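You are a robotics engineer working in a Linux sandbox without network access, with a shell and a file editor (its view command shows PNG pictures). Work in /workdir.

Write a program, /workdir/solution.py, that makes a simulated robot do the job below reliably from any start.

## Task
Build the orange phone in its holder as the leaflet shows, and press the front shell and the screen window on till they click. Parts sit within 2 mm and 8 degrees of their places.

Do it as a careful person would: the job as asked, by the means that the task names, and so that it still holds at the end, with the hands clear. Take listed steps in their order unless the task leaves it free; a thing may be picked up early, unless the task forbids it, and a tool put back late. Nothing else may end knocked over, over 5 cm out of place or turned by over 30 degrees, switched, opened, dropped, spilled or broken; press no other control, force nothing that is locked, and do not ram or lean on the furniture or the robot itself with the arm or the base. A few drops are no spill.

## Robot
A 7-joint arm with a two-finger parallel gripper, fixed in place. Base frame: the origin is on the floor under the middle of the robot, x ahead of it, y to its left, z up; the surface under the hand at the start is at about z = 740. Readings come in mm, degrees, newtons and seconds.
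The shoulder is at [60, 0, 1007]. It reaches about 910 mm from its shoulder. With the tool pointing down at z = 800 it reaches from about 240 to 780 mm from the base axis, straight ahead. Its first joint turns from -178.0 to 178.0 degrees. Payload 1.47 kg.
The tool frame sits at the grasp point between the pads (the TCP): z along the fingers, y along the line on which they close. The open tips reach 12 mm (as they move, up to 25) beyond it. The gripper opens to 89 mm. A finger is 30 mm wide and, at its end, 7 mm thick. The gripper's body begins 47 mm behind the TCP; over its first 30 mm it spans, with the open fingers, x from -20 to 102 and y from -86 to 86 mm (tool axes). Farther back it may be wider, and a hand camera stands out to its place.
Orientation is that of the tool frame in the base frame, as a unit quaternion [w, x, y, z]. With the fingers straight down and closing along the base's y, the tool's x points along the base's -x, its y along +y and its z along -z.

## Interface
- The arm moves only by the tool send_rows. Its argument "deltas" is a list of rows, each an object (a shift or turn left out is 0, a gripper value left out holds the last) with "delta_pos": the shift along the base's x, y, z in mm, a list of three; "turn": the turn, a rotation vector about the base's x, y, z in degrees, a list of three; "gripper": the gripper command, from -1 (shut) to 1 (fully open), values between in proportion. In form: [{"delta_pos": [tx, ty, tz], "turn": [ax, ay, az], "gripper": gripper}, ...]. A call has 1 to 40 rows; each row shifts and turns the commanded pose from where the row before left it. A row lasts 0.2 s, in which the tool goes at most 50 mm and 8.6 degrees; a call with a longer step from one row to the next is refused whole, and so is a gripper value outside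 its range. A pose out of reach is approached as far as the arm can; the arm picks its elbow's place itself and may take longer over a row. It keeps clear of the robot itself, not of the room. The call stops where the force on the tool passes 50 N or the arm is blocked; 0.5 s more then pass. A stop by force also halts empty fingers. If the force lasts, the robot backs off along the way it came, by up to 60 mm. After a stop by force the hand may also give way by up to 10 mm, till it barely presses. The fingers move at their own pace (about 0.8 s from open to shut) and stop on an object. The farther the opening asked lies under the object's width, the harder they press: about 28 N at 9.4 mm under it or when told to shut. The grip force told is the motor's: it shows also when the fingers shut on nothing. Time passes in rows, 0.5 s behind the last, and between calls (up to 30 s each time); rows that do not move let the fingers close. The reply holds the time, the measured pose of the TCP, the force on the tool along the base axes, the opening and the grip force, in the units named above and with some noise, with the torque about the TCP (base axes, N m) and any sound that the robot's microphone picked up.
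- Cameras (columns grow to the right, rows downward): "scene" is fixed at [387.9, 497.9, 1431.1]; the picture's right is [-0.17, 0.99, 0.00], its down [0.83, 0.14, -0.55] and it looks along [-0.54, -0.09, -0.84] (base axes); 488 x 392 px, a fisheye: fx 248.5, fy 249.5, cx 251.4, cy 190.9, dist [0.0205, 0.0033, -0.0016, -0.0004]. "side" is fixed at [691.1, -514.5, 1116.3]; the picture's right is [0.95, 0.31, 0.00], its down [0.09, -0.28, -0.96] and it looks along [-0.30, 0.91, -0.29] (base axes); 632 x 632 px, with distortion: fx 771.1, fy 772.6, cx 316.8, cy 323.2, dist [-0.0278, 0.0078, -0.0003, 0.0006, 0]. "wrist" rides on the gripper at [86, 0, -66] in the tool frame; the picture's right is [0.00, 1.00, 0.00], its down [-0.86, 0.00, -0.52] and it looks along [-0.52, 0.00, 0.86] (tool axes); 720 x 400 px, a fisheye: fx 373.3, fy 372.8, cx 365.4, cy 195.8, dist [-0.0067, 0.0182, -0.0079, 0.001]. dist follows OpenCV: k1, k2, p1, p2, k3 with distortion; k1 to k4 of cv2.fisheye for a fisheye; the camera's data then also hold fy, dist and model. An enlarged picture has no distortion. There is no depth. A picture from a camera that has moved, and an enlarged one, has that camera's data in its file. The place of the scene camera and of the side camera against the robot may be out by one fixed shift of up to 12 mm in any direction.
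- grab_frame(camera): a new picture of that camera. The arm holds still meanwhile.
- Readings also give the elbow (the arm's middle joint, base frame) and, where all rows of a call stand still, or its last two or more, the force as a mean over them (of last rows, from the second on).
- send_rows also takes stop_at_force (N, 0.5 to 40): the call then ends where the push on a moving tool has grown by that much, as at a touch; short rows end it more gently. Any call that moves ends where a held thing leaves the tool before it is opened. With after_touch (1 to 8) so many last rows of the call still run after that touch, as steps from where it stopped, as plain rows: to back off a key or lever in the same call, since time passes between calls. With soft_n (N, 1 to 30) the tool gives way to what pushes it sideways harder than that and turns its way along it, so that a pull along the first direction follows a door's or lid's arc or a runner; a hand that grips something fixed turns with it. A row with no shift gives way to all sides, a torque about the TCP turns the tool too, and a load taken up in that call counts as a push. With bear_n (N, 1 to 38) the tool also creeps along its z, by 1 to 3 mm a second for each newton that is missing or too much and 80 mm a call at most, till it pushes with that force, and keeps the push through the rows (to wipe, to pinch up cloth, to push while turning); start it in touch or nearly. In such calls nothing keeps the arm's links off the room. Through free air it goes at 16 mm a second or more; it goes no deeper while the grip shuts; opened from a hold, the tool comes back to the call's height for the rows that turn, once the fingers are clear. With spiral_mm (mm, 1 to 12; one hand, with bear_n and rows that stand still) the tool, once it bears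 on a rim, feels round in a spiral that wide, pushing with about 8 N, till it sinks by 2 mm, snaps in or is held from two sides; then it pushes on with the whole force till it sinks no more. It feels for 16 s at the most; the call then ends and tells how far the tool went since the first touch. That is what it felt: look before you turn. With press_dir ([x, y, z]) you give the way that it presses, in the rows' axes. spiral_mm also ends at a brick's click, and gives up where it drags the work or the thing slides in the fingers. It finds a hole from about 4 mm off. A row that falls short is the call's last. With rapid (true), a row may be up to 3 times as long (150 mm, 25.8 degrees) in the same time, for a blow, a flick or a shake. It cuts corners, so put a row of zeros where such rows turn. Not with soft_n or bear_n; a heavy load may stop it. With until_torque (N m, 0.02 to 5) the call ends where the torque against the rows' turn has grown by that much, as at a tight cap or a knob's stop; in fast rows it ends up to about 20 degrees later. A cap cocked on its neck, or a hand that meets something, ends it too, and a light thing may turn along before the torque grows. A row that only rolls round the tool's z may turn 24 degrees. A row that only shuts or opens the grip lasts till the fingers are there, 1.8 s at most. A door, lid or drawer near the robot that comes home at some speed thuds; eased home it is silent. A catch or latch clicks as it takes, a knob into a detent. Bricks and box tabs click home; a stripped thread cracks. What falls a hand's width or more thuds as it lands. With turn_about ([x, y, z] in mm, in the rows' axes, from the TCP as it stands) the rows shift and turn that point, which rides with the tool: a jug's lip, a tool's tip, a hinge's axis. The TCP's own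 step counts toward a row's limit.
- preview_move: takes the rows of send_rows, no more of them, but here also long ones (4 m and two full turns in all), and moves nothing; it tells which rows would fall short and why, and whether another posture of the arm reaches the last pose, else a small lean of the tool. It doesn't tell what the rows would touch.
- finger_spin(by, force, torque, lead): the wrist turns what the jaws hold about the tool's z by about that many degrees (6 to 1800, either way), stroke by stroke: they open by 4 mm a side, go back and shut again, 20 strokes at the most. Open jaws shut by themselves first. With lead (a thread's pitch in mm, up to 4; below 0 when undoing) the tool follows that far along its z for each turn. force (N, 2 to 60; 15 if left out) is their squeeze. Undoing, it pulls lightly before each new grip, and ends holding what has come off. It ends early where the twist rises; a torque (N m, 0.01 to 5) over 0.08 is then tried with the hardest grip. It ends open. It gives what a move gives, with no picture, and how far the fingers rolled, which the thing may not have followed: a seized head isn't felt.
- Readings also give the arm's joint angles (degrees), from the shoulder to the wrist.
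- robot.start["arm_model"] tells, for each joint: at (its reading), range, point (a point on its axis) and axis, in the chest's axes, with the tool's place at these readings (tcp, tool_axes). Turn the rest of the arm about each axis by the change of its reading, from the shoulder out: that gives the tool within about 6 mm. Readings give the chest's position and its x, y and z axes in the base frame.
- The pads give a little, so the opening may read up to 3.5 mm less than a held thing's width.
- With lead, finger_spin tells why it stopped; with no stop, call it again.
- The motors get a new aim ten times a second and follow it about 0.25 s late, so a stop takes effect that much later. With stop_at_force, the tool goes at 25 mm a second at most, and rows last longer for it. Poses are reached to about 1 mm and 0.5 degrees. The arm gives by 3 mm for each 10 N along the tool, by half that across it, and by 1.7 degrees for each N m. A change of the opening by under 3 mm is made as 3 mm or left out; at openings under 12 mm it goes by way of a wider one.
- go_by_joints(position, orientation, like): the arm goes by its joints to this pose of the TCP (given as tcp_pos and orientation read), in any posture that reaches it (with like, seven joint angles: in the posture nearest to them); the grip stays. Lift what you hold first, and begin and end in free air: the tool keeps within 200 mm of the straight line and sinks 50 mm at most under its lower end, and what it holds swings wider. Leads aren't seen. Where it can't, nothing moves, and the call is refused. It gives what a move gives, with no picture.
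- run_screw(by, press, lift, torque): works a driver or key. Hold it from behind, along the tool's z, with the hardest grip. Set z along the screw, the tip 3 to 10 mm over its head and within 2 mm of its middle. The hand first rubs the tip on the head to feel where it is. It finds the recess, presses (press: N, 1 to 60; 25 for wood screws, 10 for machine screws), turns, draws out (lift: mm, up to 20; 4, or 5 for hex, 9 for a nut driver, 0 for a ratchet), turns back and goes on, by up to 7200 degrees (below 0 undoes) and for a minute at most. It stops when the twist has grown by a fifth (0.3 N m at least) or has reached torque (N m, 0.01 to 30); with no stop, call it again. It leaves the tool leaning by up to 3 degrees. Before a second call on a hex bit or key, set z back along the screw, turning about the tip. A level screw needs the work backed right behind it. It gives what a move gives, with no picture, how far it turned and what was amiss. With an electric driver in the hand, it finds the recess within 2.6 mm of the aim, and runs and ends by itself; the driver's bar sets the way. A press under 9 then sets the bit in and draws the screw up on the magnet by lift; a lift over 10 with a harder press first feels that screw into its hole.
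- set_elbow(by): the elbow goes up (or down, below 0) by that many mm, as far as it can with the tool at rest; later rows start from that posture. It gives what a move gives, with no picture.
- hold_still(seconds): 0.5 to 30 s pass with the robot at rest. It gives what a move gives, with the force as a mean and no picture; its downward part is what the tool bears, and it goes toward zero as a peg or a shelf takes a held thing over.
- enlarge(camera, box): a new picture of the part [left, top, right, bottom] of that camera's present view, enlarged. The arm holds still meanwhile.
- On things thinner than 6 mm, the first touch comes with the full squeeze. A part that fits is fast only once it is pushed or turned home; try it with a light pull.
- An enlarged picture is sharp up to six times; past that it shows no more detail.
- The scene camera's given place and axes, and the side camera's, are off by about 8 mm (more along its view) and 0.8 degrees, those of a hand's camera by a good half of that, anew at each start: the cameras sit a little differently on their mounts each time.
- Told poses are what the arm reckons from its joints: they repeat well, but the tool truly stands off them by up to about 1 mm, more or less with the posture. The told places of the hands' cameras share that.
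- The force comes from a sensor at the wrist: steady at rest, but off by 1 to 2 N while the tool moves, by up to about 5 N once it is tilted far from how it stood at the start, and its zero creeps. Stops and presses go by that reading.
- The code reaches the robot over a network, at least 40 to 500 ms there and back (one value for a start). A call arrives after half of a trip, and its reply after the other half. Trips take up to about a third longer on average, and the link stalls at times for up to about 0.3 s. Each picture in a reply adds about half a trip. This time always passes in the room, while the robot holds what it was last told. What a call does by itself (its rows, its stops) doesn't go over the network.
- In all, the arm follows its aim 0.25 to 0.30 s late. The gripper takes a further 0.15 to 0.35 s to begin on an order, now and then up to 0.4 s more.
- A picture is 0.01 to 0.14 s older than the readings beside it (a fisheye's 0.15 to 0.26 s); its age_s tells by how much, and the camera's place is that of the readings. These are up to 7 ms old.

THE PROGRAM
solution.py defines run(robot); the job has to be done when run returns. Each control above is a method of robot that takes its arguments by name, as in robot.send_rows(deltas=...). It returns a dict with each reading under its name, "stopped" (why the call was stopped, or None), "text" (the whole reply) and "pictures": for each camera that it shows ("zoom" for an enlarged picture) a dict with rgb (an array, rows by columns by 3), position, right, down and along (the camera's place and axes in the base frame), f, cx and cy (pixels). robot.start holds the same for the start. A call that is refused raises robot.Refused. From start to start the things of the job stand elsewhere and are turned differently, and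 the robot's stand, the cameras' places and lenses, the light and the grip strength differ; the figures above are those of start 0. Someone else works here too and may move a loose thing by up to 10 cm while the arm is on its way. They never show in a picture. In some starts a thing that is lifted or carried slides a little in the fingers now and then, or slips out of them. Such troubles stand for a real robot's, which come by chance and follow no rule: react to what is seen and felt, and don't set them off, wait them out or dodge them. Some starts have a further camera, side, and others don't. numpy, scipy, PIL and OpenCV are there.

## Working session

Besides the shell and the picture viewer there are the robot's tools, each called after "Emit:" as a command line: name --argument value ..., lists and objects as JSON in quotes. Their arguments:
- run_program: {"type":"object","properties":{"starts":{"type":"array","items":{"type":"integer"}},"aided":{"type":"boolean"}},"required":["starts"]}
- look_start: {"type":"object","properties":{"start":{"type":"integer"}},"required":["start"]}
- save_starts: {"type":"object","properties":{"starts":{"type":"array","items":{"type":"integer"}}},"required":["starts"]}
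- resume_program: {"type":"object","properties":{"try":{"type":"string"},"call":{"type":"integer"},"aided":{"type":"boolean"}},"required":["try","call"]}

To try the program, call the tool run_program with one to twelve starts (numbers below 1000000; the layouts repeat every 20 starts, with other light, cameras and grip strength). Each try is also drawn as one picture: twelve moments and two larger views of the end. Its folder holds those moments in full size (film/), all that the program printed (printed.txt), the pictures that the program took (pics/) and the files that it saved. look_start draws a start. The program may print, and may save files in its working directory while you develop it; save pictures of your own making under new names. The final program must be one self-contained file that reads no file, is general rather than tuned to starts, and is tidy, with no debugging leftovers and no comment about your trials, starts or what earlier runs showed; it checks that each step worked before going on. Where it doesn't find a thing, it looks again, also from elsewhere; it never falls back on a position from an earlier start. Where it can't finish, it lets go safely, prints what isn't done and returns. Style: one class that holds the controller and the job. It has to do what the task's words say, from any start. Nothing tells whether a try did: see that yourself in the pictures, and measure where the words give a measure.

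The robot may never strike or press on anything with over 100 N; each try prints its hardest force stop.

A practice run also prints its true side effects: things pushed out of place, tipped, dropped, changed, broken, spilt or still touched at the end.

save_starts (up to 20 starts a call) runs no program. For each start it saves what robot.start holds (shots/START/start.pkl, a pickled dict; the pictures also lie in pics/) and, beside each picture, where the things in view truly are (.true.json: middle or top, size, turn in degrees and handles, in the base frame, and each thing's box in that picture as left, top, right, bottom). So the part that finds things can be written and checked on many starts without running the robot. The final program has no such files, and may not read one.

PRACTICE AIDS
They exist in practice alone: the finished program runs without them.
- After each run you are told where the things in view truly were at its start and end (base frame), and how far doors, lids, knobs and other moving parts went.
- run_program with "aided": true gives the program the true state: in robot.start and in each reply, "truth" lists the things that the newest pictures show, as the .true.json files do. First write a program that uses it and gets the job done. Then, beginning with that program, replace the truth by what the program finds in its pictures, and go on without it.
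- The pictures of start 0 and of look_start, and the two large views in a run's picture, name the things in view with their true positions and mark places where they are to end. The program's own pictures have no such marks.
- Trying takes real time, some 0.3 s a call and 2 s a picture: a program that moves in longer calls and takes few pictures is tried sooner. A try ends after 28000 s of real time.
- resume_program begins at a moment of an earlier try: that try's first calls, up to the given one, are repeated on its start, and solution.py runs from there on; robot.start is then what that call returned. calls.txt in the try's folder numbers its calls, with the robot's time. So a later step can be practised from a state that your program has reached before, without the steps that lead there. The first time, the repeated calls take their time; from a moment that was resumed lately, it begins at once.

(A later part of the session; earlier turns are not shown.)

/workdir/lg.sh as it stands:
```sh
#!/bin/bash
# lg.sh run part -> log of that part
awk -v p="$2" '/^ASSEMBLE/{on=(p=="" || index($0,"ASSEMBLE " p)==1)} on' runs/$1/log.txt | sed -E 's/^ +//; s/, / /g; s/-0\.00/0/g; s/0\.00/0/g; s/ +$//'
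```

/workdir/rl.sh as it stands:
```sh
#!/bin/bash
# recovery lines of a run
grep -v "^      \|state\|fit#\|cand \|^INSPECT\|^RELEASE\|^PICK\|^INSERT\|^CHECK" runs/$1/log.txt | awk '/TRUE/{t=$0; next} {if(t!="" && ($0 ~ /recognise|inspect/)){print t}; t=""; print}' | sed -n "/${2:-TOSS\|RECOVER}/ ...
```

Emit:
run_program --starts '[1020,1021,1022,1025,1026,1027,1028,1032,1033,1035]' --aided true

```text
start 1020: the program ran to its end; ended at 741 s after 335 calls; force stops 0; side effects: none; picture: runs/027_start1020/film.png
truly, at the start (base frame, mm): rear housing middle [343.0, 436.0, 752.0], turned -47.0 degrees; phone cell middle [580.0, 249.0, 756.0], turned -44.0 degrees; ringer middle [626.0, 210.0, 756.0], turned -44.0 degrees; vibrator motor middle [491.0, 152.0, 756.0], turned -44.0 degrees; rear camera middle [534.0, 110.0, 756.0], turned -44.0 degrees; torch diode middle [456.0, 117.0, 756.0], turned -44.0 degrees; torch diode middle [499.0, 75.0, 756.0], turned -44.0 degrees; earphone connector middle [574.0, 66.0, 756.0], turned -44.0 degrees; aerial strip middle [547.0, 176.0, 756.0], turned -44.0 degrees; charging connector middle [540.0, 31.0, 756.0], turned -44.0 degrees; mouthpiece capsule middle [421.0, 81.0, 756.0], turned -44.0 degrees; main board middle [648.0, 138.0, 754.0], turned -44.0 degrees; phone screen middle [251.0, 350.0, 755.0], turned -47.0 degrees; earpiece middle [464.0, 39.0, 755.0], turned -44.0 degrees; call key strip middle [261.0, 232.0, 757.0], turned -47.0 degrees; number pad middle [195.0, 297.0, 757.0], turned -47.0 degrees
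truly, at the end (base frame, mm): rear housing middle [462.0, 264.0, 756.0], turned -45.0 degrees; phone cell middle [452.0, 254.0, 755.0], turned -45.0 degrees; ringer middle [626.0, 210.0, 756.0], turned -44.0 degrees; vibrator motor middle [493.0, 272.0, 755.0], turned -45.0 degrees; rear camera middle [534.0, 110.0, 756.0], turned -44.0 degrees; torch diode middle [456.0, 117.0, 756.0], turned -44.0 degrees; torch diode middle [497.0, 314.0, 755.0], turned 45.0 degrees; earphone connector middle [574.0, 66.0, 756.0], turned -44.0 degrees; aerial strip middle [547.0, 176.0, 756.0], turned -44.0 degrees; charging connector middle [540.0, 31.0, 756.0], turned -44.0 degrees; mouthpiece capsule middle [421.0, 81.0, 756.0], turned -44.0 degrees; main board middle [648.0, 138.0, 754.0], turned -44.0 degrees; phone screen middle [251.0, 350.0, 755.0], turned -47.0 degrees; earpiece middle [464.0, 39.0, 755.0], turned -44.0 degrees; call key strip middle [261.0, 232.0, 757.0], turned -47.0 degrees; number pad middle [195.0, 297.0, 757.0], turned -47.0 degrees
toss cell:2/2R1 toss motor:2/2R1 toss left di:2/2R1 | fitted 4

start 1021: the program ran to its end; ended at 777 s after 339 calls; force stops 0; side effects: none; picture: runs/027_start1021/film.png
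truly, at the start (base frame, mm): rear housing middle [343.0, 446.0, 752.0], turned -44.0 degrees; phone cell middle [601.0, 242.0, 756.0], turned -47.0 degrees; ringer middle [645.0, 201.0, 756.0], turned -47.0 degrees; vibrator motor middle [508.0, 148.0, 756.0], turned -47.0 degrees; rear camera middle [549.0, 104.0, 756.0], turned -47.0 degrees; torch diode middle [471.0, 114.0, 756.0], turned -47.0 degrees; torch diode middle [513.0, 70.0, 756.0], turned -47.0 degrees; earphone connector middle [587.0, 58.0, 756.0], turned -47.0 degrees; aerial strip middle [565.0, 169.0, 756.0], turned -47.0 degrees; charging connector middle [552.0, 25.0, 756.0], turned -47.0 degrees; mouthpiece capsule middle [435.0, 79.0, 756.0], turned -47.0 degrees; main board middle [664.0, 128.0, 754.0], turned -47.0 degrees; phone screen middle [256.0, 355.0, 755.0], turned -44.0 degrees; earpiece middle [476.0, 36.0, 755.0], turned -47.0 degrees; call key strip middle [271.0, 238.0, 757.0], turned -44.0 degrees; number pad middle [203.0, 300.0, 757.0], turned -44.0 degrees
truly, at the end (base frame, mm): rear housing middle [462.0, 264.0, 756.0], turned -45.0 degrees; phone cell middle [601.0, 242.0, 756.0], turned -47.0 degrees; ringer middle [645.0, 201.0, 756.0], turned -47.0 degrees; vibrator motor middle [508.0, 148.0, 756.0], turned -47.0 degrees; rear camera middle [549.0, 104.0, 756.0], turned -47.0 degrees; torch diode middle [513.0, 299.0, 755.0], turned -45.0 degrees; torch diode middle [513.0, 70.0, 756.0], turned -47.0 degrees; earphone connector middle [482.0, 311.0, 755.0], turned -45.0 degrees; aerial strip middle [565.0, 169.0, 756.0], turned -47.0 degrees; charging connector middle [552.0, 25.0, 756.0], turned -47.0 degrees; mouthpiece capsule middle [435.0, 79.0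, 756.0], turned -47.0 degrees; main board middle [463.0, 264.0, 760.0], turned -45.0 degrees; phone screen middle [256.0, 355.0, 755.0], turned -44.0 degrees; earpiece middle [476.0, 36.0, 755.0], turned -47.0 degrees; call key strip middle [271.0, 238.0, 757.0], turned -44.0 degrees; number pad middle [398.0, 216.0, 755.0], turned -54.0 degrees
toss earphon:2/2R1 toss right d:2/2R1 toss FAIL number :1/0 | fitted 5

start 1022: the program ran to its end; ended at 878 s after 378 calls; force stops 0; side effects: none; picture: runs/027_start1022/film.png
truly, at the start (base frame, mm): rear housing middle [361.0, 400.0, 752.0], turned -30.0 degrees; phone cell middle [623.0, 213.0, 756.0], turned -42.0 degrees; ringer middle [670.0, 176.0, 756.0], turned -42.0 degrees; vibrator motor middle [537.0, 113.0, 756.0], turned -42.0 degrees; rear camera middle [581.0, 73.0, 756.0], turned -42.0 degrees; torch diode middle [503.0, 76.0, 756.0], turned -42.0 degrees; torch diode middle [547.0, 36.0, 756.0], turned -42.0 degrees; earphone connector middle [622.0, 29.0, 756.0], turned -42.0 degrees; aerial strip middle [592.0, 138.0, 756.0], turned -42.0 degrees; charging connector middle [590.0, -6.0, 756.0], turned -42.0 degrees; mouthpiece capsule middle [469.0, 39.0, 756.0], turned -42.0 degrees; main board middle [694.0, 105.0, 754.0], turned -42.0 degrees; phone screen middle [296.0, 307.0, 755.0], turned -41.0 degrees; earpiece middle [513.0, -1.0, 755.0], turned -42.0 degrees; call key strip middle [317.0, 190.0, 757.0], turned -41.0 degrees; number pad middle [245.0, 248.0, 757.0], turned -41.0 degrees
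truly, at the end (base frame, mm): rear housing middle [498.0, 229.0, 756.0], turned -45.0 degrees; phone cell middle [623.0, 213.0, 756.0], turned -42.0 degrees; ringer middle [670.0, 176.0, 756.0], turned -42.0 degrees; vibrator motor middle [537.0, 113.0, 756.0], turned -42.0 degrees; rear camera middle [581.0, 73.0, 756.0], turned -42.0 degrees; torch diode middle [532.0, 279.0, 755.0], turned 135.0 degrees; torch diode middle [547.0, 36.0, 756.0], turned -42.0 degrees; earphone connector middle [518.0, 275.0, 755.0], turned -45.0 degrees; aerial strip middle [592.0, 138.0, 756.0], turned -42.0 degrees; charging connector middle [590.0, -6.0, 756.0], turned -42.0 degrees; mouthpiece capsule middle [469.0, 39.0, 756.0], turned -42.0 degrees; main board middle [498.0, 228.0, 760.0], turned -45.0 degrees; phone screen middle [296.0, 307.0, 755.0], turned -41.0 degrees; earpiece middle [513.0, -1.0, 755.0], turned -42.0 degrees; call key strip middle [487.0, 218.0, 763.0], turned -45.0 degrees; number pad middle [245.0, 248.0, 757.0], turned -41.0 degrees
toss earphon:2/2R1 toss left di:2/3R2 toss call ke:2/2R2 | fitted 5

start 1025: the program ran to its end; ended at 864 s after 327 calls; force stops 0; side effects: none; picture: runs/027_start1025/film.png
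truly, at the start (base frame, mm): rear housing middle [516.0, 71.0, 752.0], turned -92.0 degrees; phone cell middle [535.0, -254.0, 756.0], turned -91.0 degrees; ringer middle [538.0, -314.0, 756.0], turned -91.0 degrees; vibrator motor middle [403.0, -257.0, 756.0], turned -91.0 degrees; rear camera middle [402.0, -317.0, 756.0], turned -91.0 degrees; torch diode middle [353.0, -256.0, 756.0], turned -91.0 degrees; torch diode middle [352.0, -316.0, 756.0], turned -91.0 degrees; earphone connector middle [398.0, -377.0, 756.0], turned -91.0 degrees; aerial strip middle [459.0, -281.0, 756.0], turned -91.0 degrees; charging connector middle [350.0, -376.0, 756.0], turned -91.0 degrees; mouthpiece capsule middle [303.0, -256.0, 756.0], turned -91.0 degrees; main board middle [502.0, -380.0, 754.0], turned -91.0 degrees; phone screen middle [390.0, 76.0, 755.0], turned -92.0 degrees; earpiece middle [302.0, -316.0, 755.0], turned -91.0 degrees; call key strip middle [312.0, -13.0, 757.0], turned -92.0 degrees; number pad middle [313.0, 80.0, 757.0], turned -92.0 degrees
truly, at the end (base frame, mm): rear housing middle [464.0, -140.0, 756.0], turned -90.0 degrees; phone cell middle [488.0, -195.0, 749.0], turned -100.0 degrees; ringer middle [538.0, -314.0, 756.0], turned -91.0 degrees; vibrator motor middle [403.0, -257.0, 756.0], turned -84.0 degrees; rear camera middle [511.0, -141.0, 755.0], turned -180.0 degrees; torch diode middle [353.0, -256.0, 756.0], turned -91.0 degrees; torch diode middle [524.0, -128.0, 755.0], turned -91.0 degrees; earphone connector middle [398.0, -377.0, 756.0], turned -91.0 degrees; aerial strip middle [459.0, -281.0, 756.0], turned -91.0 degrees; charging connector middle [350.0, -376.0, 756.0], turned -91.0 degrees; mouthpiece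 capsule middle [303.0, -256.0, 756.0], turned -91.0 degrees; main board middle [502.0, -380.0, 754.0], turned -91.0 degrees; phone screen middle [390.0, 76.0, 755.0], turned -92.0 degrees; earpiece middle [302.0, -316.0, 755.0], turned -91.0 degrees; call key strip middle [313.0, -13.0, 757.0], turned -92.0 degrees; number pad middle [313.0, 80.0, 757.0], turned -92.0 degrees
toss FAIL cell:1/0 toss camera:2/2R1 toss left di:2/2R1 | fitted 4

start 1026: the program ran to its end; ended at 972 s after 416 calls; force stops 0; side effects: none; picture: runs/027_start1026/film.png
truly, at the start (base frame, mm): rear housing middle [513.0, 36.0, 752.0], turned -88.0 degrees; phone cell middle [547.0, -281.0, 756.0], turned -91.0 degrees; ringer middle [551.0, -341.0, 756.0], turned -91.0 degrees; vibrator motor middle [415.0, -283.0, 756.0], turned -91.0 degrees; rear camera middle [415.0, -343.0, 756.0], turned -91.0 degrees; torch diode middle [365.0, -283.0, 756.0], turned -91.0 degrees; torch diode middle [365.0, -343.0, 756.0], turned -91.0 degrees; earphone connector middle [410.0, -403.0, 756.0], turned -91.0 degrees; aerial strip middle [471.0, -308.0, 756.0], turned -91.0 degrees; charging connector middle [362.0, -403.0, 756.0], turned -91.0 degrees; mouthpiece capsule middle [315.0, -282.0, 756.0], turned -91.0 degrees; main board middle [514.0, -406.0, 754.0], turned -91.0 degrees; phone screen middle [387.0, 31.0, 755.0], turned -88.0 degrees; earpiece middle [315.0, -342.0, 755.0], turned -91.0 degrees; call key strip middle [317.0, -64.0, 757.0], turned -88.0 degrees; number pad middle [310.0, 28.0, 757.0], turned -88.0 degrees
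truly, at the end (base frame, mm): rear housing middle [464.0, -190.0, 756.0], turned -90.0 degrees; phone cell middle [547.0, -281.0, 756.0], turned -91.0 degrees; ringer middle [551.0, -341.0, 756.0], turned -91.0 degrees; vibrator motor middle [415.0, -283.0, 756.0], turned -91.0 degrees; rear camera middle [415.0, -343.0, 756.0], turned -91.0 degrees; torch diode middle [365.0, -283.0, 756.0], turned -91.0 degrees; torch diode middle [523.0, -178.0, 755.0], turned 0.0 degrees; earphone connector middle [410.0, -403.0, 756.0], turned -91.0 degrees; aerial strip middle [471.0, -308.0, 756.0], turned -91.0 degrees; charging connector middle [362.0, -403.0, 756.0], turned -91.0 degrees; mouthpiece capsule middle [403.0, -200.0, 755.0], turned -104.0 degrees; main board middle [463.0, -190.0, 760.0], turned -90.0 degrees; phone screen middle [487.0, -190.0, 762.0], turned -90.0 degrees; earpiece middle [315.0, -342.0, 755.0], turned -91.0 degrees; call key strip middle [317.0, -64.0, 757.0], turned -88.0 degrees; number pad middle [310.0, 28.0, 757.0], turned -88.0 degrees
toss left di:2/2R1 toss mouthpi:2/5R4 toss screen:2/2R1 | fitted 5

start 1027: the program ran to its end; ended at 924 s after 389 calls; force stops 0; side effects: none; picture: runs/027_start1027/film.png
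truly, at the start (base frame, mm): rear housing middle [519.0, 396.0, 752.0], turned -44.0 degrees; phone cell middle [773.0, 204.0, 756.0], turned -47.0 degrees; ringer middle [817.0, 162.0, 756.0], turned -47.0 degrees; vibrator motor middle [679.0, 111.0, 756.0], turned -47.0 degrees; rear camera middle [719.0, 67.0, 756.0], turned -47.0 degrees; torch diode middle [642.0, 77.0, 756.0], turned -47.0 degrees; torch diode middle [682.0, 33.0, 756.0], turned -47.0 degrees; earphone connector middle [757.0, 20.0, 756.0], turned -47.0 degrees; aerial strip middle [736.0, 131.0, 756.0], turned -47.0 degrees; charging connector middle [722.0, -12.0, 756.0], turned -47.0 degrees; mouthpiece capsule middle [605.0, 43.0, 756.0], turned -47.0 degrees; main board middle [835.0, 89.0, 754.0], turned -47.0 degrees; phone screen middle [431.0, 305.0, 755.0], turned -44.0 degrees; earpiece middle [646.0, -1.0, 755.0], turned -47.0 degrees; call key strip middle [446.0, 188.0, 757.0], turned -44.0 degrees; number pad middle [378.0, 250.0, 757.0], turned -44.0 degrees
truly, at the end (base frame, mm): rear housing middle [639.0, 229.0, 756.0], turned -45.0 degrees; phone cell middle [773.0, 204.0, 756.0], turned -47.0 degrees; ringer middle [817.0, 162.0, 756.0], turned -47.0 degrees; vibrator motor middle [679.0, 111.0, 756.0], turned -47.0 degrees; rear camera middle [773.0, 275.0, 743.0], turned 55.0 degrees; torch diode middle [642.0, 77.0, 756.0], turned -47.0 degrees; torch diode middle [689.0, 264.0, 755.0], turned -44.0 degrees; earphone connector middle [757.0, 20.0, 756.0], turned -47.0 degrees; aerial strip middle [736.0, 131.0, 756.0], turned -47.0 degrees; charging connector middle [722.0, -12.0, 756.0], turned -47.0 degrees; mouthpiece capsule middle [605.0, 43.0, 756.0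], turned -47.0 degrees; main board middle [639.0, 229.0, 760.0], turned -45.0 degrees; phone screen middle [431.0, 305.0, 755.0], turned -44.0 degrees; earpiece middle [680.0, 271.0, 762.0], turned -45.0 degrees; call key strip middle [446.0, 188.0, 757.0], turned -44.0 degrees; number pad middle [378.0, 250.0, 757.0], turned -44.0 degrees
toss FAIL camera:1/0R20 toss right d:2/2R1 toss earpiec:2/2R1 | fitted 5

start 1028: the program ran to its end; ended at 770 s after 324 calls; force stops 0; side effects: none; picture: runs/027_start1028/film.png
truly, at the start (base frame, mm): rear housing middle [506.0, 114.0, 752.0], turned -89.0 degrees; phone cell middle [556.0, -191.0, 756.0], turned -90.0 degrees; ringer middle [560.0, -251.0, 756.0], turned -90.0 degrees; vibrator motor middle [424.0, -195.0, 756.0], turned -90.0 degrees; rear camera middle [424.0, -255.0, 756.0], turned -90.0 degrees; torch diode middle [374.0, -195.0, 756.0], turned -90.0 degrees; torch diode middle [374.0, -255.0, 756.0], turned -90.0 degrees; earphone connector middle [420.0, -315.0, 756.0], turned -90.0 degrees; aerial strip middle [480.0, -219.0, 756.0], turned -90.0 degrees; charging connector middle [372.0, -315.0, 756.0], turned -90.0 degrees; mouthpiece capsule middle [324.0, -195.0, 756.0], turned -90.0 degrees; main board middle [524.0, -317.0, 754.0], turned -90.0 degrees; phone screen middle [380.0, 112.0, 755.0], turned -89.0 degrees; earpiece middle [324.0, -255.0, 755.0], turned -90.0 degrees; call key strip middle [308.0, 19.0, 757.0], turned -89.0 degrees; number pad middle [303.0, 111.0, 757.0], turned -89.0 degrees
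truly, at the end (base frame, mm): rear housing middle [464.0, -90.0, 756.0], turned -90.0 degrees; phone cell middle [450.0, -90.0, 755.0], turned -90.0 degrees; ringer middle [493.0, -78.0, 755.0], turned -54.0 degrees; vibrator motor middle [424.0, -195.0, 756.0], turned -90.0 degrees; rear camera middle [424.0, -255.0, 756.0], turned -90.0 degrees; torch diode middle [374.0, -195.0, 756.0], turned -90.0 degrees; torch diode middle [374.0, -255.0, 756.0], turned -90.0 degrees; earphone connector middle [420.0, -315.0, 756.0], turned -90.0 degrees; aerial strip middle [480.0, -219.0, 756.0], turned -90.0 degrees; charging connector middle [372.0, -315.0, 756.0], turned -90.0 degrees; mouthpiece capsule middle [404.0, -101.0, 755.0], turned -104.0 degrees; main board middle [524.0, -317.0, 754.0], turned -90.0 degrees; phone screen middle [380.0, 112.0, 755.0], turned -89.0 degrees; earpiece middle [324.0, -255.0, 755.0], turned -90.0 degrees; call key strip middle [308.0, 19.0, 757.0], turned -89.0 degrees; number pad middle [303.0, 111.0, 757.0], turned -89.0 degrees
toss cell:2/2R1 toss ringer:2/2R1 toss mouthpi:2/2R1 | fitted 4

start 1032: the program ran to its end; ended at 1628 s after 597 calls; force stops 0; side effects: none; picture: runs/027_start1032/film.png
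truly, at the start (base frame, mm): rear housing middle [426.0, 519.0, 752.0], turned -46.0 degrees; phone cell middle [676.0, 304.0, 756.0], turned -47.0 degrees; ringer middle [720.0, 263.0, 756.0], turned -47.0 degrees; vibrator motor middle [583.0, 211.0, 756.0], turned -47.0 degrees; rear camera middle [624.0, 167.0, 756.0], turned -47.0 degrees; torch diode middle [547.0, 176.0, 756.0], turned -47.0 degrees; torch diode middle [588.0, 133.0, 756.0], turned -47.0 degrees; earphone connector middle [662.0, 121.0, 756.0], turned -47.0 degrees; aerial strip middle [640.0, 232.0, 756.0], turned -47.0 degrees; charging connector middle [628.0, 88.0, 756.0], turned -47.0 degrees; mouthpiece capsule middle [510.0, 142.0, 756.0], turned -47.0 degrees; main board middle [739.0, 191.0, 754.0], turned -47.0 degrees; phone screen middle [336.0, 431.0, 755.0], turned -46.0 degrees; earpiece middle [551.0, 98.0, 755.0], turned -47.0 degrees; call key strip middle [347.0, 314.0, 757.0], turned -46.0 degrees; number pad middle [281.0, 377.0, 757.0], turned -46.0 degrees
truly, at the end (base frame, mm): 
toss FAIL earphon:1/0R20 toss camera:2/2R1 toss earpiec:2/2R1 | fitted 5

start 1033: the program ran to its end; ended at 641 s after 279 calls; force stops 0; side effects: none; picture: runs/027_start1033/film.png
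truly, at the start (base frame, mm): rear housing middle [444.0, 416.0, 752.0], turned -43.0 degrees; phone cell middle [700.0, 212.0, 756.0], turned -45.0 degrees; ringer middle [745.0, 172.0, 756.0], turned -45.0 degrees; vibrator motor middle [609.0, 116.0, 756.0], turned -45.0 degrees; rear camera middle [652.0, 73.0, 756.0], turned -45.0 degrees; torch diode middle [574.0, 80.0, 756.0], turned -45.0 degrees; torch diode middle [616.0, 38.0, 756.0], turned -45.0 degrees; earphone connector middle [691.0, 28.0, 756.0], turned -45.0 degrees; aerial strip middle [666.0, 138.0, 756.0], turned -45.0 degrees; charging connector middle [657.0, -6.0, 756.0], turned -45.0 degrees; mouthpiece capsule middle [539.0, 45.0, 756.0], turned -45.0 degrees; main board middle [766.0, 100.0, 754.0], turned -45.0 degrees; phone screen middle [359.0, 324.0, 755.0], turned -43.0 degrees; earpiece middle [581.0, 3.0, 755.0], turned -45.0 degrees; call key strip middle [376.0, 207.0, 757.0], turned -43.0 degrees; number pad middle [306.0, 267.0, 757.0], turned -43.0 degrees
truly, at the end (base frame, mm): rear housing middle [568.0, 229.0, 756.0], turned -45.0 degrees; phone cell middle [700.0, 212.0, 756.0], turned -45.0 degrees; ringer middle [745.0, 172.0, 756.0], turned -45.0 degrees; vibrator motor middle [609.0, 116.0, 756.0], turned -45.0 degrees; rear camera middle [602.0, 261.0, 755.0], turned -45.0 degrees; torch diode middle [574.0, 80.0, 756.0], turned -45.0 degrees; torch diode middle [616.0, 38.0, 756.0], turned -45.0 degrees; earphone connector middle [691.0, 28.0, 756.0], turned -45.0 degrees; aerial strip middle [666.0, 139.0, 756.0], turned -45.0 degrees; charging connector middle [521.0, 191.0, 755.0], turned -45.0 degrees; mouthpiece capsule middle [539.0, 45.0, 756.0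], turned -45.0 degrees; main board middle [766.0, 100.0, 754.0], turned -45.0 degrees; phone screen middle [359.0, 324.0, 755.0], turned -43.0 degrees; earpiece middle [581.0, 3.0, 755.0], turned -45.0 degrees; call key strip middle [376.0, 207.0, 757.0], turned -43.0 degrees; number pad middle [306.0, 267.0, 757.0], turned -43.0 degrees
toss housing:2/2R1 toss camera:2/2R1 toss chargin:2/2R1 | fitted 3

start 1035: the program ran to its end; ended at 742 s after 345 calls; force stops 0; side effects: none; picture: runs/027_start1035/film.png
truly, at the start (base frame, mm): rear housing middle [453.0, 339.0, 752.0], turned -51.0 degrees; phone cell middle [705.0, 136.0, 756.0], turned -46.0 degrees; ringer middle [750.0, 96.0, 756.0], turned -46.0 degrees; vibrator motor middle [614.0, 41.0, 756.0], turned -46.0 degrees; rear camera middle [656.0, -2.0, 756.0], turned -46.0 degrees; torch diode middle [578.0, 6.0, 756.0], turned -46.0 degrees; torch diode middle [620.0, -37.0, 756.0], turned -46.0 degrees; earphone connector middle [695.0, -48.0, 756.0], turned -46.0 degrees; aerial strip middle [671.0, 63.0, 756.0], turned -46.0 degrees; charging connector middle [661.0, -81.0, 756.0], turned -46.0 degrees; mouthpiece capsule middle [542.0, -29.0, 756.0], turned -46.0 degrees; main board middle [771.0, 24.0, 754.0], turned -46.0 degrees; phone screen middle [355.0, 260.0, 755.0], turned -51.0 degrees; earpiece middle [584.0, -72.0, 755.0], turned -46.0 degrees; call key strip middle [355.0, 142.0, 757.0], turned -51.0 degrees; number pad middle [295.0, 212.0, 757.0], turned -51.0 degrees
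truly, at the end (base frame, mm): rear housing middle [568.0, 159.0, 756.0], turned -45.0 degrees; phone cell middle [705.0, 136.0, 756.0], turned -46.0 degrees; ringer middle [579.0, 187.0, 755.0], turned -66.0 degrees; vibrator motor middle [614.0, 41.0, 756.0], turned -46.0 degrees; rear camera middle [602.0, 190.0, 755.0], turned 45.0 degrees; torch diode middle [578.0, 6.0, 756.0], turned -46.0 degrees; torch diode middle [620.0, -37.0, 756.0], turned -46.0 degrees; earphone connector middle [695.0, -48.0, 756.0], turned -46.0 degrees; aerial strip middle [671.0, 63.0, 756.0], turned -46.0 degrees; charging connector middle [661.0, -81.0, 756.0], turned -46.0 degrees; mouthpiece capsule middle [542.0, -29.0, 756.0], turned -46.0 degrees; main board middle [568.0, 159.0, 760.0], turned -45.0 degrees; phone screen middle [355.0, 261.0, 755.0], turned -51.0 degrees; earpiece middle [584.0, -72.0, 755.0], turned -46.0 degrees; call key strip middle [355.0, 143.0, 757.0], turned -51.0 degrees; number pad middle [537.0, 128.0, 763.0], turned -45.0 degrees
toss ringer:2/2R1 toss camera:2/3R1 toss number :2/2R1 | fitted 5
```

```bash
cd /workdir; ./rl.sh 027_start1021 "TOSS number" | head -40; echo; ./rl.sh 027_start1025 "TOSS cell" | head -24
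```

```text
TOSS number pad [-16.7 -64.1 0] 15.78340932055336
RECOVER number pad
EXAMINE [-0.2 -45.6 11][0.0 0.0 -0] 3.5
   TRUE [-11.2 -79.8 5] yaw -9 tilt 34 [740.0, 771.0]
   recognise 0.1 top [-4.5 -51.6 11][0.0 0.0 -4]
   examine None
EXAMINE [-208.6 -89.5 7][0.0 0.0 1] 3.5
   TRUE [-11.2 -79.8 5] yaw -9 tilt 34 [740.0, 771.0]
   recognise 0.1 top [-210.1 -89.6 7][0.0 0.0 1]
   examine None
EXAMINE [-3.0 -47.2 11][0.0 0.0 -0] 3.5
   TRUE [-11.2 -79.8 5] yaw -9 tilt 34 [740.0, 771.0]
   recognise 0.1 top [-4.5 -51.6 11][0.0 0.0 -4]
   examine None
EXAMINE [-209.6 -72.4 7][0.0 0.0 1] 3.5
   TRUE [-11.2 -79.8 5] yaw -9 tilt 34 [740.0, 771.0]
   recognise 0.1 top [-211.3 -75.2 7][0.0 0.0 1]
   examine None
EXAMINE [-209.3 -87.5 7][0.0 0.0 1] 3.5
   TRUE [-11.2 -79.8 5] yaw -9 tilt 34 [740.0, 771.0]
   recognise 0.0 top [-211.2 -89.8 7][0.0 0.0 1]
   examine None
EXAMINE [2.5 -46.2 11][0.0 0.0 -0] 3.5
   TRUE [-11.2 -79.8 5] yaw -9 tilt 34 [740.0, 771.0]
   recognise 0.1 top [4.4 -51.8 11][0.0 0.0 -2]
   examine None
EXAMINE [4.7 -39.8 11][0.0 0.0 0] 3.5
   TRUE [-11.2 -79.8 5] yaw -9 tilt 34 [740.0, 771.0]
   recognise 0.1 top [6.5 -36.0 11][0.0 0.0 -0]
   examine None
EXAMINE [114.7 71.3 8][0.0 0.0 -91] 3.5
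   TRUE [-11.2 -79.8 5] yaw -9 tilt 34 [740.0, 771.0]
   recognise 0.1 top [113.7 75.8 8][0.0 0.0 -91]
   examine None
   recover False
RECOVER number pad
EXAMINE [-2.8 -45.6 11][0.0 0.0 -0] 3.5
   TRUE [-11.2 -79.8 5] yaw -9 tilt 34 [740.0, 771.0]
   recognise 0.1 top [4.2 -51.3 11][0.0 0.0 -2]
   examine None

TOSS cell [38.7 22.6 0] 20.07506969437444
RECOVER cell
EXAMINE [-128.4 -52.9 2][0.0 0.0 59] 3.5
   TRUE [55.3 23.7 -1] yaw -10 tilt 16 [740.0, 759.0]
   recognise 0.0 top [-129.5 -53.7 2][0.0 0.0 52]
   examine None
EXAMINE [-124.8 -68.7 2][0.0 -0.0 87] 3.5
   TRUE [55.3 23.7 -1] yaw -10 tilt 16 [740.0, 759.0]
   recognise 0.4 top [-119.3 -68.8 2][0.0 -0.0 87]
   examine None
EXAMINE [71.0 12.4 -10][0.0 0.0 -97] 3.5
   TRUE [55.3 23.7 -1] yaw -10 tilt 16 [740.0, 759.0]
   recognise 0.1 top [71.0 17.5 -10][0.0 0.0 -102]
   examine None
EXAMINE [61.0 23.2 -10][0.0 0.0 -79] 3.5
   TRUE [55.3 23.7 -1] yaw -10 tilt 16 [740.0, 759.0]
   recognise 0.2 top [55.8 20.1 -10][-0.0 0.0 -87]
   examine None
EXAMINE [52.8 25.9 -10][0.0 0.0 -10] 3.5
   TRUE [55.3 23.7 -1] yaw -10 tilt 16 [740.0, 759.0]
   recognise 0.4 top [55.6 24.5 -10][0.0 0.0 -10]
   examine None
EXAMINE [72.3 12.4 -10][-0.0 0.0 -105] 3.5
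   TRUE [55.3 23.7 -1] yaw -10 tilt 16 [740.0, 759.0]
```

```bash
cd /workdir; ./rl.sh 027_start1027 "TOSS camera" | head -24; echo; ./rl.sh 027_start1032 "TOSS earphone" | head -44
```

```text
TOSS camera [18.9 66.4 0] 25
RECOVER camera
   arrivals#87 ['[63.2 122]', '[174.6 -56]']
EXAMINE [62.9 124.4 -10][0.0 0.0 0] 3.5
   TRUE [62.1 126.7 -7] yaw 100 tilt 180 [740.0, 746.0]
   recognise 1.0 back [61.8 127.1 -9][0.0 0.0 9]
   examine ('back', '[61.8 127.0 -10][0.0 0.0 9]')
RESCUE ('camera', 'back') [61.8 127.0 -10][0.0 0.0 9] 0
   grips []
EXAMINE [61.8 127.0 -10][0.0 0.0 9] 8
   TRUE [62.1 126.7 -7] yaw 100 tilt 180 [740.0, 746.0]
   recognise 1.0 back [61.6 126.8 -9][0.0 0.0 9]
   examine ('back', '[61.6 127.0 -11][0.0 0.0 9]')
RESCUE ('camera', 'back') [61.6 127.0 -11][0.0 0.0 9] 1
   grips []
EXAMINE [61.6 127.0 -11][0.0 0.0 9] 8
   TRUE [62.1 126.7 -7] yaw 100 tilt 180 [740.0, 746.0]
   recognise 1.0 back [61.9 127.0 -9][0.0 0.0 9]
   examine ('back', '[61.9 127.0 -10][0.0 0.0 9]')
RESCUE ('camera', 'back') [61.9 127.0 -10][0.0 0.0 9] 2
   grips []
EXAMINE [61.9 127.0 -10][0.0 0.0 9] 8
   TRUE [62.1 126.7 -7] yaw 100 tilt 180 [740.0, 746.0]
   recognise 1.0 back [61.9 126.8 -9][0.0 0.0 9]

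TOSS earphone connector [-26.2 64.4 0] 55
RECOVER earphone connector
   arrivals#91 ['[-50.4 87]']
EXAMINE [-52.6 88.7 -10][-0.0 0.0 -0] 3.5
   TRUE [-54.6 90.5 -7] yaw 179 tilt 180 [740.0, 746.0]
   recognise 0.7 back [-54.7 90.5 -11][-0.0 -0.0 -90]
   examine ('back', '[-54.7 90.4 -11][-0.0 -0.0 -90]')
RESCUE ('earphone connector', 'back') [-54.7 90.4 -11][-0.0 -0.0 -90] 0
   grips [(90, 32, '7.3'), (90, 45, '7.3'), (-210, 45, '7.2'), (-240, 32, '7.2'), (-225, 32, '7.2')]
   touch False tip -4.2 proud -12.2
   touch True tip -4.1 proud -12.1
   touch False tip -4.6 proud -12.6
EXAMINE [-54.7 90.4 -11][-0.0 -0.0 -90] 8
   TRUE [-54.6 90.5 -7] yaw 179 tilt 180 [740.0, 746.0]
   recognise 0.7 back [-54.8 90.5 -12][-0.0 -0.0 -91]
   examine ('back', '[-54.8 90.5 -11][-0.0 -0.0 -91]')
RESCUE ('earphone connector', 'back') [-54.8 90.5 -11][-0.0 -0.0 -91] 1
   grips [(-210, 45, '6.2'), (90, 45, '7.8'), (90, 32, '7.9'), (-240, 32, '7.7'), (-225, 32, '7.7')]
   touch True tip -4.2 proud -12.2
   touch True tip -3.9 proud -11.9
   touch False tip -4.1 proud -12.1
EXAMINE [-54.8 90.5 -11][-0.0 -0.0 -91] 8
   TRUE [-54.6 90.5 -7] yaw 179 tilt 180 [740.0, 746.0]
   recognise 0.7 back [-54.5 90.4 -12][-0.0 -0.0 -88]
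   examine ('back', '[-54.5 90.3 -10][-0.0 -0.0 -88]')
RESCUE ('earphone connector', 'back') [-54.5 90.3 -10][-0.0 -0.0 -88] 2
   grips [(90, 45, '6.8'), (90, 32, '6.9'), (30, 45, '6.7'), (-240, 32, '6.7'), (-225, 32, '6.7')]
   touch False tip -4.2 proud -12.2
   touch False tip -4.1 proud -12.1
   touch False tip -4.0 proud -12.0
EXAMINE [-54.5 90.3 -10][-0.0 -0.0 -88] 8
   TRUE [-54.6 90.5 -7] yaw 179 tilt 180 [740.0, 746.0]
   recognise 0.7 back [-54.9 90.3 -11][-0.0 -0.0 -90]
   examine ('back', '[-54.9 90.3 -11][-0.0 -0.0 -90]')
RESCUE ('earphone connector', 'back') [-54.9 90.3 -11][-0.0 -0.0 -90] 3
   grips [(-210, 45, '6.3'), (90, 32, '7.9'), (90, 45, '7.9'), (-225, 32, '7.8'), (-225, 45, '7.8')]
   touch False tip -4.1 proud -12.1
   touch False tip -4.1 proud -12.1
   touch True tip -5.4 proud -13.4
EXAMINE [-54.9 90.3 -11][-0.0 -0.0 -90] 8
   TRUE [-54.6 90.5 -7] yaw 179 tilt 180 [740.0, 746.0]
   recognise 0.9 back [-54.8 90.7 -13][-0.0 -0.0 -90]
   examine ('back', '[-54.8 90.4 -11][-0.0 -0.0 -90]')
RESCUE ('earphone connector', 'back') [-54.8 90.4 -11][-0.0 -0.0 -90] 4
```

```bash
cd /workdir; grep -A8 "TOSS earphone" runs/027_start1032/log.txt | head -3; grep "fit#" runs/027_start1032/log.txt | grep "connector/back" | head -2;  grep "fit#" runs/027_start1027/log.txt | grep "camera/back" | head -1; grep "fit#" runs/027_start1025/log.txt | grep "cell/top" | sed -n 13,16p; grep "fit#" runs/027_start1021/log.txt | grep "pad/top" | head -2
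```

```text
TOSS earphone connector [-26.28 64.43 0.00] 55
      84 send t=209.9 p=[549.6, 390.3, 800.9] F=[0.0, 0.4, 0.8] o=8.1 [-32, 74, 69, 116, -148, 31, 82]  
      85 send t=211.2 p=[549.5, 390.4, 801.0] F=[0.1, -0.1, 0.7] o=16.1   
   fit#27 earphone connector/back f=0.48 d=[-2.06 1.80 -1.35] [-0.00 -0.00 -90.94] at [-54.73 90.51 -11.61] [-0.00 -0.00 -90.94]
   fit#30 earphone connector/back f=0.87 d=[0.14 -0.14 -0.00] [-0.00 0.00 0.34] at [-54.87 90.37 -11.61] [-0.00 -0.00 -90.59]
   fit#27 camera/back f=1.00 d=[-1.10 2.64 0.81] [0.00 -0.00 9.53] at [61.84 127.12 -9.88] [0.00 0.00 9.53]
   fit#42 cell/top f=0.49 d=[3.07 -0.88 0.00] [0.00 0.00 -0.24] at [55.69 24.52 -10.35] [0.00 0.00 -10.72]
   fit#43 cell/top f=0.52 d=[0.07 -0.29 2.30] [-0.00 0.00 0.07] at [55.71 24.22 -8.05] [-0.00 0.00 -10.65]
   fit#44 cell/top f=0.61 d=[-0.76 -0.83 4.35] [-10.43 10.36 0.03] at [54.79 23.84 -6.01] [-9.43 11.30 -10.63]
   fit#45 cell/top f=0.03 d=[-4.68 -2.06 -0.00] [0.00 -0.00 2.54] at [71.63 17.49 -10.35] [-0.00 0.00 -102.72]
   fit#88 number pad/top f=0.14 d=[-4.33 -6.00 0.00] [-0.00 0.00 -4.01] at [-4.55 -51.65 11.09] [0.00 0.00 -4.02]
   fit#89 number pad/top f=0.13 d=[-0.33 0.11 1.06] [-0.00 0.00 -0.20] at [-4.87 -51.52 12.15] [0.00 0.00 -4.22]
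```

```bash
cd /workdir; python vf.py 027_start1032 27 027_start1027 27 027_start1025 44 027_start1021 88 -c 4 -s 450 -z 60
```

```text
(no output)
```

View /workdir/v/a.png

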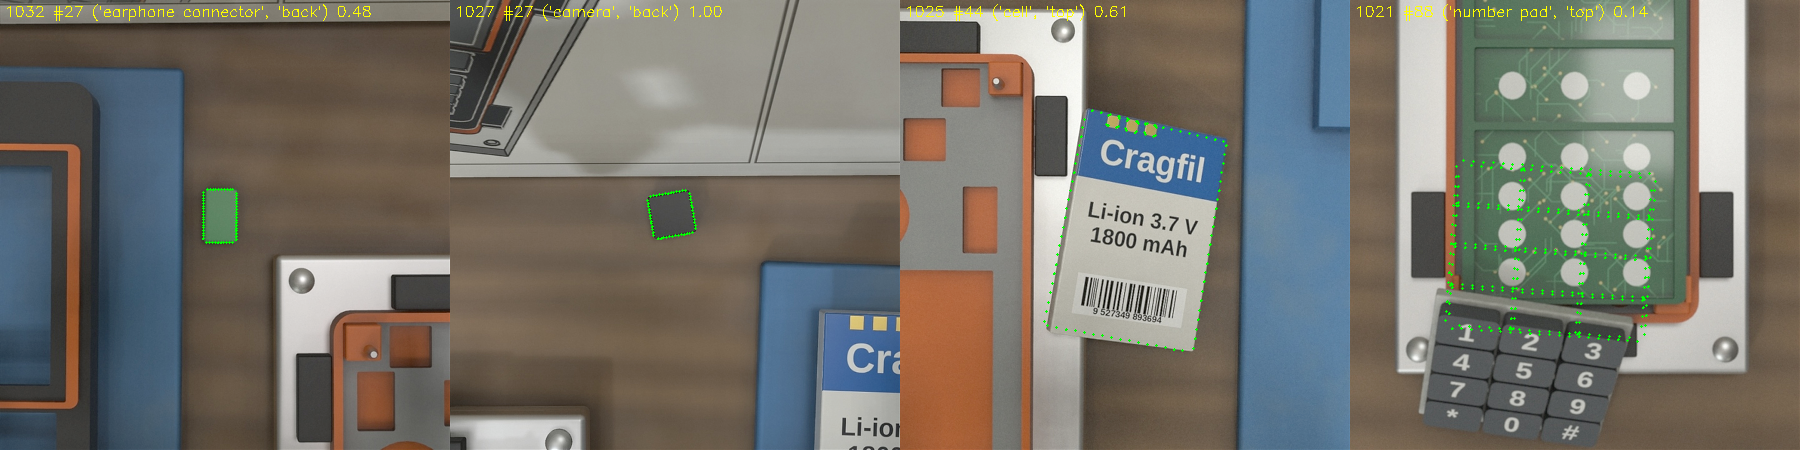

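```bash
cd /workdir; python - <<'EOF'
import cv2,numpy as np,glob
T=[]
for r in ['025_start93','025_start82','025_start84','025_start85']:
    f=sorted(glob.glob('runs/%s/film/*'%r)); print(r,[x.split('/')[-1] for x in f][-4:])
EOF
./lg.sh 025_start93 window | grep -v "^[0-9]* send\|state" | cut -c1-170 | head -30
```

```text
025_start93 ['08_973s.png', '09_1138s.png', '10_1401s.png', '11_1609s.png']
025_start82 ['08_777s.png', '09_958s.png', '10_1128s.png', '11_1308s.png']
025_start84 ['08_976s.png', '09_1148s.png', '10_1423s.png', '11_1588s.png']
025_start85 ['08_846s.png', '09_993s.png', '10_1226s.png', '11_1364s.png']
ASSEMBLE window
cand [('0.51' '[95.74 29.81]' 0) ('0.48' '[-132.93 4.79]' 2) ('0.47' '[-123.91 88.87]' 2)]
SURVEY 5
683 go_b t=1406.5 p=[438.8 328.9 940.6] F=[-0.4 -1.3 0.3] o=88.9 [-58 40 101 137 -69 36 43]
689 go_b t=1415.8 p=[671.2 95.4 940.9] F=[-0.3 -1.2 0.3] o=88.9 [-59 41 72 110 -32 34 -21]
cand [('1.26' '[-123.50 -78.27]' 2)]
INSPECT window
fit#291 window f=0.82 d=[0.74 0.44 0] [0 0 -0.02] at [-122.78 -77.80 2.79] [0 0 2.27]
fit#292 window f=0.93 d=[-0.10 -0.20 -0.33] [0 0 -0.01] at [-122.86 -78.00 2.46] [0 0 2.26]
fit#293 window f=0.93 d=[-0.02 -0.05 -0.06] [-0.05 0.09 0] at [-122.88 -78.06 2.39] [-0.05 0.09 2.26]
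fit#294 window f=0.99 d=[-0.16 -0.11 0] [0 0 0.05] at [-123.02 -78.12 2.46] [0 0 2.31]
fit#295 window f=0.99 d=[0 -0.02 -0.02] [0 0 0.01] at [-123.02 -78.14 2.43] [0 0 2.32]
fit#296 window f=0.99 d=[-0.01 -0.07 -0.09] [-0.11 -0.11 0.03] at [-123.03 -78.19 2.36] [-0.11 -0.11 2.34]
inspect [-123.01 -78.31 2.16][0 0 2.31]
PICK window
touch True tip -3.99 proud -20.98
fit#297 window f=0.57 d=[0.13 0.55 0] [0 0 -0.06] at [-122.90 -77.76 3.00] [0.01 0 2.25]
pick True low -2.02 lean 0 dz -0.85
INSERT window
fit#298 window f=0.49 d=[0.30 -0.22 0] [0 0 -0.01] at [-122.43 -77.87 21.55] [-0.19 -0.02 2.16]
fit#299 window f=0.99 d=[0.13 -0.36 -0.52] [0.05 0.01 -0.02] at [-122.29 -78.23 21.03] [-0.15 -0.01 2.13]
fit#300 window f=0.61 d=[0.10 0.02 0] [0 0 -0.06] at [-0.19 23.68 21.45] [-0.33 -0.22 0.10]
fit#301 window f=0.95 d=[0.02 -0.13 -0.26] [0.18 -0.07 0.06] at [-0.17 23.55 21.19] [-0.15 -0.30 0.17]
fit#302 holder f=1.00 d=[0.17 -0.06 -0.22] [0 0 0] at [0.17 -0.06 -0.22] [0 0 0]
fit#303 shell f=0.48 d=[-0.03 -0.45 0] [0 0 -0.05] at [0.02 -1.19 6.00] [0 0 -0.17]
touch True part-seat [-0.06 -0.18 4.63] [-0.27 0.26 0.20]
insert True
RELEASE window
CHECK window
fit#304 holder f=1.00 d=[0.08 -0.06 0.30] [0 0 -0.02] at [0.08 -0.06 0.30] [0 0 -0.02]
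```

```bash
cd /workdir; ./lg.sh 025_start93 window | grep -v "state" | cut -c1-200 | tail -42 | grep -v "^fit#3[01][0-9] holder"; for r in 82 84 85; do grep -A22 "held thing left" runs/025_start$r/log.txt | grep "cand\|=>\|inspect" | cut -c1-150; done
```

```text
fit#323 window f=0.64 d=[0.09 -0.37 0.14] [0 0 0] at [-3.88 22.00 16.04] [0 0 -0.12]
fit#324 window f=0.73 d=[0.11 0.78 0.30] [-0.98 -0.45 0.77] at [-3.77 22.78 16.34] [-0.98 -0.45 0.65]
756 send t=1570.9 p=[581.9 246.4 807.1] F=[-0.2 -1.3 0.7] o=88.9 [-14 43 47 99 -37 56 4]
fit#325 window f=0.54 d=[0.24 -0.38 0] [0 0 0.13] at [-3.64 21.62 16.04] [0 0 0.01]
fit#326 window f=0.53 d=[0.03 0.15 0.14] [0 0 0.01] at [-3.61 21.77 16.18] [0 0 0.01]
fit#327 window f=0.55 d=[0.07 0.22 0.23] [0.01 0.24 -0.02] at [-3.57 21.85 16.27] [0.01 0.24 -0.01]
inspect [-3.64 22.29 16.59][0 0 0.01]
PICK window
758 send t=1572.6 p=[582.4 246.9 804.1] F=[-0.1 -1.3 0.7] o=56.7
759 send t=1573.6 p=[582.5 247.4 797.5] F=[0.0 -1.3 0.7] o=56.7
760 send t=1576.7 p=[583.4 247.0 788.8] F=[0.0 -1.4 1.7] o=56.7  T13
touch True tip 17.07 proud 0.08
761 send t=1578.7 p=[582.5 247.6 790.8] F=[-0.2 -1.2 0.5] o=56.7
762 send t=1580.9 p=[582.9 248.3 793.9] F=[-1.0 -0.7 2.3] o=36.4  stopped in row 1: the held thing left the tool; the commanded pose is now the measured one
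763 send t=1582.1 p=[583.6 247.5 792.7] F=[-0.1 -1.2 0.7] o=56.4
pick False
RELEASE window
764 send t=1583.5 p=[583.5 248.3 811.0] F=[0.0 -1.2 0.7] o=56.4
INSPECT window
765 send t=1587.0 p=[617.7 211.3 807.4] F=[-0.3 -1.1 0.7] o=88.9 [-16 46 46 94 -38 58 -2]
fit#328 window f=0.78 d=[4.70 0.67 0] [0 0 3.12] at [1.06 22.96 16.59] [0 0 3.13]
fit#329 window f=0.76 d=[-0.85 -0.27 -0.30] [0 0 -0.22] at [0.23 22.64 16.29] [0 0 2.91]
fit#330 window f=0.82 d=[-4.19 -1.61 -2.02] [-1.31 2.38 -2.25] at [-3.03 21.12 14.57] [-1.37 2.34 0.88]
767 send t=1590.2 p=[586.6 243.8 807.6] F=[0.0 -1.5 0.5] o=88.9 [-14 43 48 98 -38 56 0]
fit#331 window f=0.63 d=[0.43 -0.11 0] [0 0 0.06] at [1.50 22.87 16.59] [0 0 3.19]
fit#332 window f=0.88 d=[-0.24 1.29 1.17] [0 0 -0.12] at [1.19 24.15 17.76] [0 0 3.07]
fit#333 window f=0.88 d=[-0.03 -0.02 -0.01] [-0.03 -0.25 0.06] at [1.16 24.13 17.75] [-0.02 -0.25 3.13]
inspect [1.22 23.31 16.89][0 0 3.07]
PICK window
769 send t=1591.8 p=[586.9 244.0 804.4] F=[0.0 -1.3 0.4] o=56.7
770 send t=1592.8 p=[586.5 244.5 797.5] F=[0.2 -1.3 0.5] o=56.7
771 send t=1596.3 p=[587.0 244.9 788.2] F=[0.0 -0.8 1.6] o=57.2  T14
touch True tip 16.57 proud -0.42
772 send t=1598.3 p=[586.7 244.7 790.4] F=[0.0 -0.7 0.5] o=56.7
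773 send t=1600.1 p=[586.6 244.7 790.0] F=[0.0 -1.2 0.6] o=56.7
774 send t=1602.1 p=[587.1 246.3 793.9] F=[-0.7 -0.9 7.0] o=31.7
775 send t=1604.0 p=[587.0 245.7 794.2] F=[-0.2 -0.8 0.6] o=56.4
pick False
RELEASE window
776 send t=1605.5 p=[586.1 244.7 808.2] F=[0.1 -1.3 0.3] o=56.4
=> window False off  picks 3 touches 1 t=1606
777 send t=1608.5 p=[586.7 244.5 898.0] F=[-0.1 -1.2 0.6] o=56.4 [-16 35 52 95 -30 65 -4]
   inspect None
   cand [('1.38', '[-196.95 -90.63]', 5), ('0.71', '[-83.27 -202.63]', 21), ('0.67', '[-314.79 -201.16]', 0)]
   inspect None
   cand [('1.32', '[172.12 -104.30]', 21), ('0.43', '[239.12 -38.65]', 20), ('0.43', '[147.65 -24.86]', -50)]
   inspect None
   inspect None
   cand [('0.77', '[131.71 61.75]', -90), ('0.76', '[131.69 78.11]', -90), ('0.74', '[122.80 52.68]', -179)]
```

View /workdir/runs/025_start93/film/11_1609s.png

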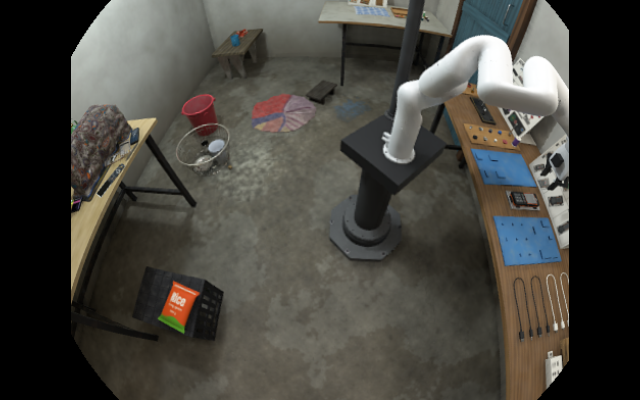

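```bash
cd /workdir; grep "^=>" runs/025_start93/log.txt | tail -6; ./lg.sh 025_start93 shell | grep -v "state" | sed -n '/^RELEASE/,$p' | grep "touch\|press\|check\|heard\|RUB" | cut -c1-170 | head -20; ./lg.sh 025_start93 window | sed -n '/^CHECK/,$p' | grep "touch\|press\|check\|heard\|RUB\|fit.*window" | cut -c1-150 | head -24
```

```text
=> earpiece True off [-0.15 -0.44] picks 1 touches 1 t=838
=> screen True off [-0.24 -0.39] picks 1 touches 1 t=903
=> number pad True off [-0.36 0.21] picks 1 touches 1 t=965
=> call keys False off  picks 1 touches 0 t=1081
=> shell True off [-0.34 -0.30] picks 1 touches 6 t=1395
=> window False off  picks 3 touches 1 t=1606
touch True tip 18.41 proud 1.27
610 send t=1245.2 p=[577.5 235.7 790.1] F=[-3.7 -3.8 33.5] o=0.0   {'heard': 'snap'}
press None
611 send t=1248.1 p=[576.9 234.8 797.8] F=[1.3 0.7 -0.6] o=0.0 [-24 51 61 101 -51 60 11]  {'heard': 'pop'}
touch True tip 17.21 proud 0.07
RUB [0.58 -0.23 0]
touch True tip 20.59 proud 3.45
RUB [0.25 -3.01 0]
touch True tip 18.21 proud 1.07
635 send t=1303.4 p=[576.7 234.8 791.2] F=[-1.8 -2.6 33.3] o=0.0   {'heard': 'snap'}
press None
636 send t=1306.4 p=[576.7 235.8 797.8] F=[-0.4 -0.7 0.0] o=0.0 [-22 49 58 101 -48 58 9]  {'heard': 'pop'}
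touch True tip 16.98 proud -0.16
RUB [0.10 -0.38 0]
touch True tip 18.23 proud 1.09
press None
touch True tip 17.92 proud 0.79
RUB [-0.41 0.08 0]
touch True tip 18.06 proud 0.92
674 send t=1386.6 p=[576.0 235.7 790.9] F=[-2.7 -3.3 29.9] o=0.0   {'heard': 'snap'}
fit#306 window f=0.65 d=[-0.09 -1.27 0] [0 0 0.06] at [0.04 21.90 15.90] [0 0 0.24]
touch True tip 19.55 proud 2.56
RUB [0.96 0.83 0]
fit#309 window f=0.65 d=[-0.16 -1.30 0] [0 0 0.22] at [-0.42 22.85 15.90] [0 0 0.45]
touch True tip 19.70 proud 2.71
RUB [1.03 0.81 0]
fit#312 window f=0.65 d=[-0.44 -1.88 0] [0 0 0.28] at [-0.65 22.27 15.90] [0 0 0.28]
touch True tip 19.47 proud 2.48
RUB [1.65 1.02 0]
fit#315 window f=0.71 d=[-0.19 -1.84 0] [0 0 -0.19] at [-0.46 22.31 15.90] [0 0 -0.04]
touch True tip 19.58 proud 2.59
RUB [1.43 1.17 0]
fit#318 window f=0.62 d=[-0.15 -1.82 0] [0 0 0.09] at [-0.42 22.33 15.90] [0 0 0.24]
touch True tip 19.73 proud 2.75
RUB [1.39 1.18 0]
fit#321 window f=0.64 d=[-0.11 -1.90 0] [0 0 0.05] at [-0.24 22.25 15.90] [0 0 -0.02]
touch True tip 19.56 proud 2.57
RUB [1.43 1.26 0]
check False
fit#322 window f=0.49 d=[-3.73 0.12 0] [0 0 -0.11] at [-3.97 22.37 15.90] [0 0 -0.12]
fit#323 window f=0.64 d=[0.09 -0.37 0.14] [0 0 0] at [-3.88 22.00 16.04] [0 0 -0.12]
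fit#324 window f=0.73 d=[0.11 0.78 0.30] [-0.98 -0.45 0.77] at [-3.77 22.78 16.34] [-0.98 -0.45 0.65]
fit#325 window f=0.54 d=[0.24 -0.38 0] [0 0 0.13] at [-3.64 21.62 16.04] [0 0 0.01]
fit#326 window f=0.53 d=[0.03 0.15 0.14] [0 0 0.01] at [-3.61 21.77 16.18] [0 0 0.01]
```

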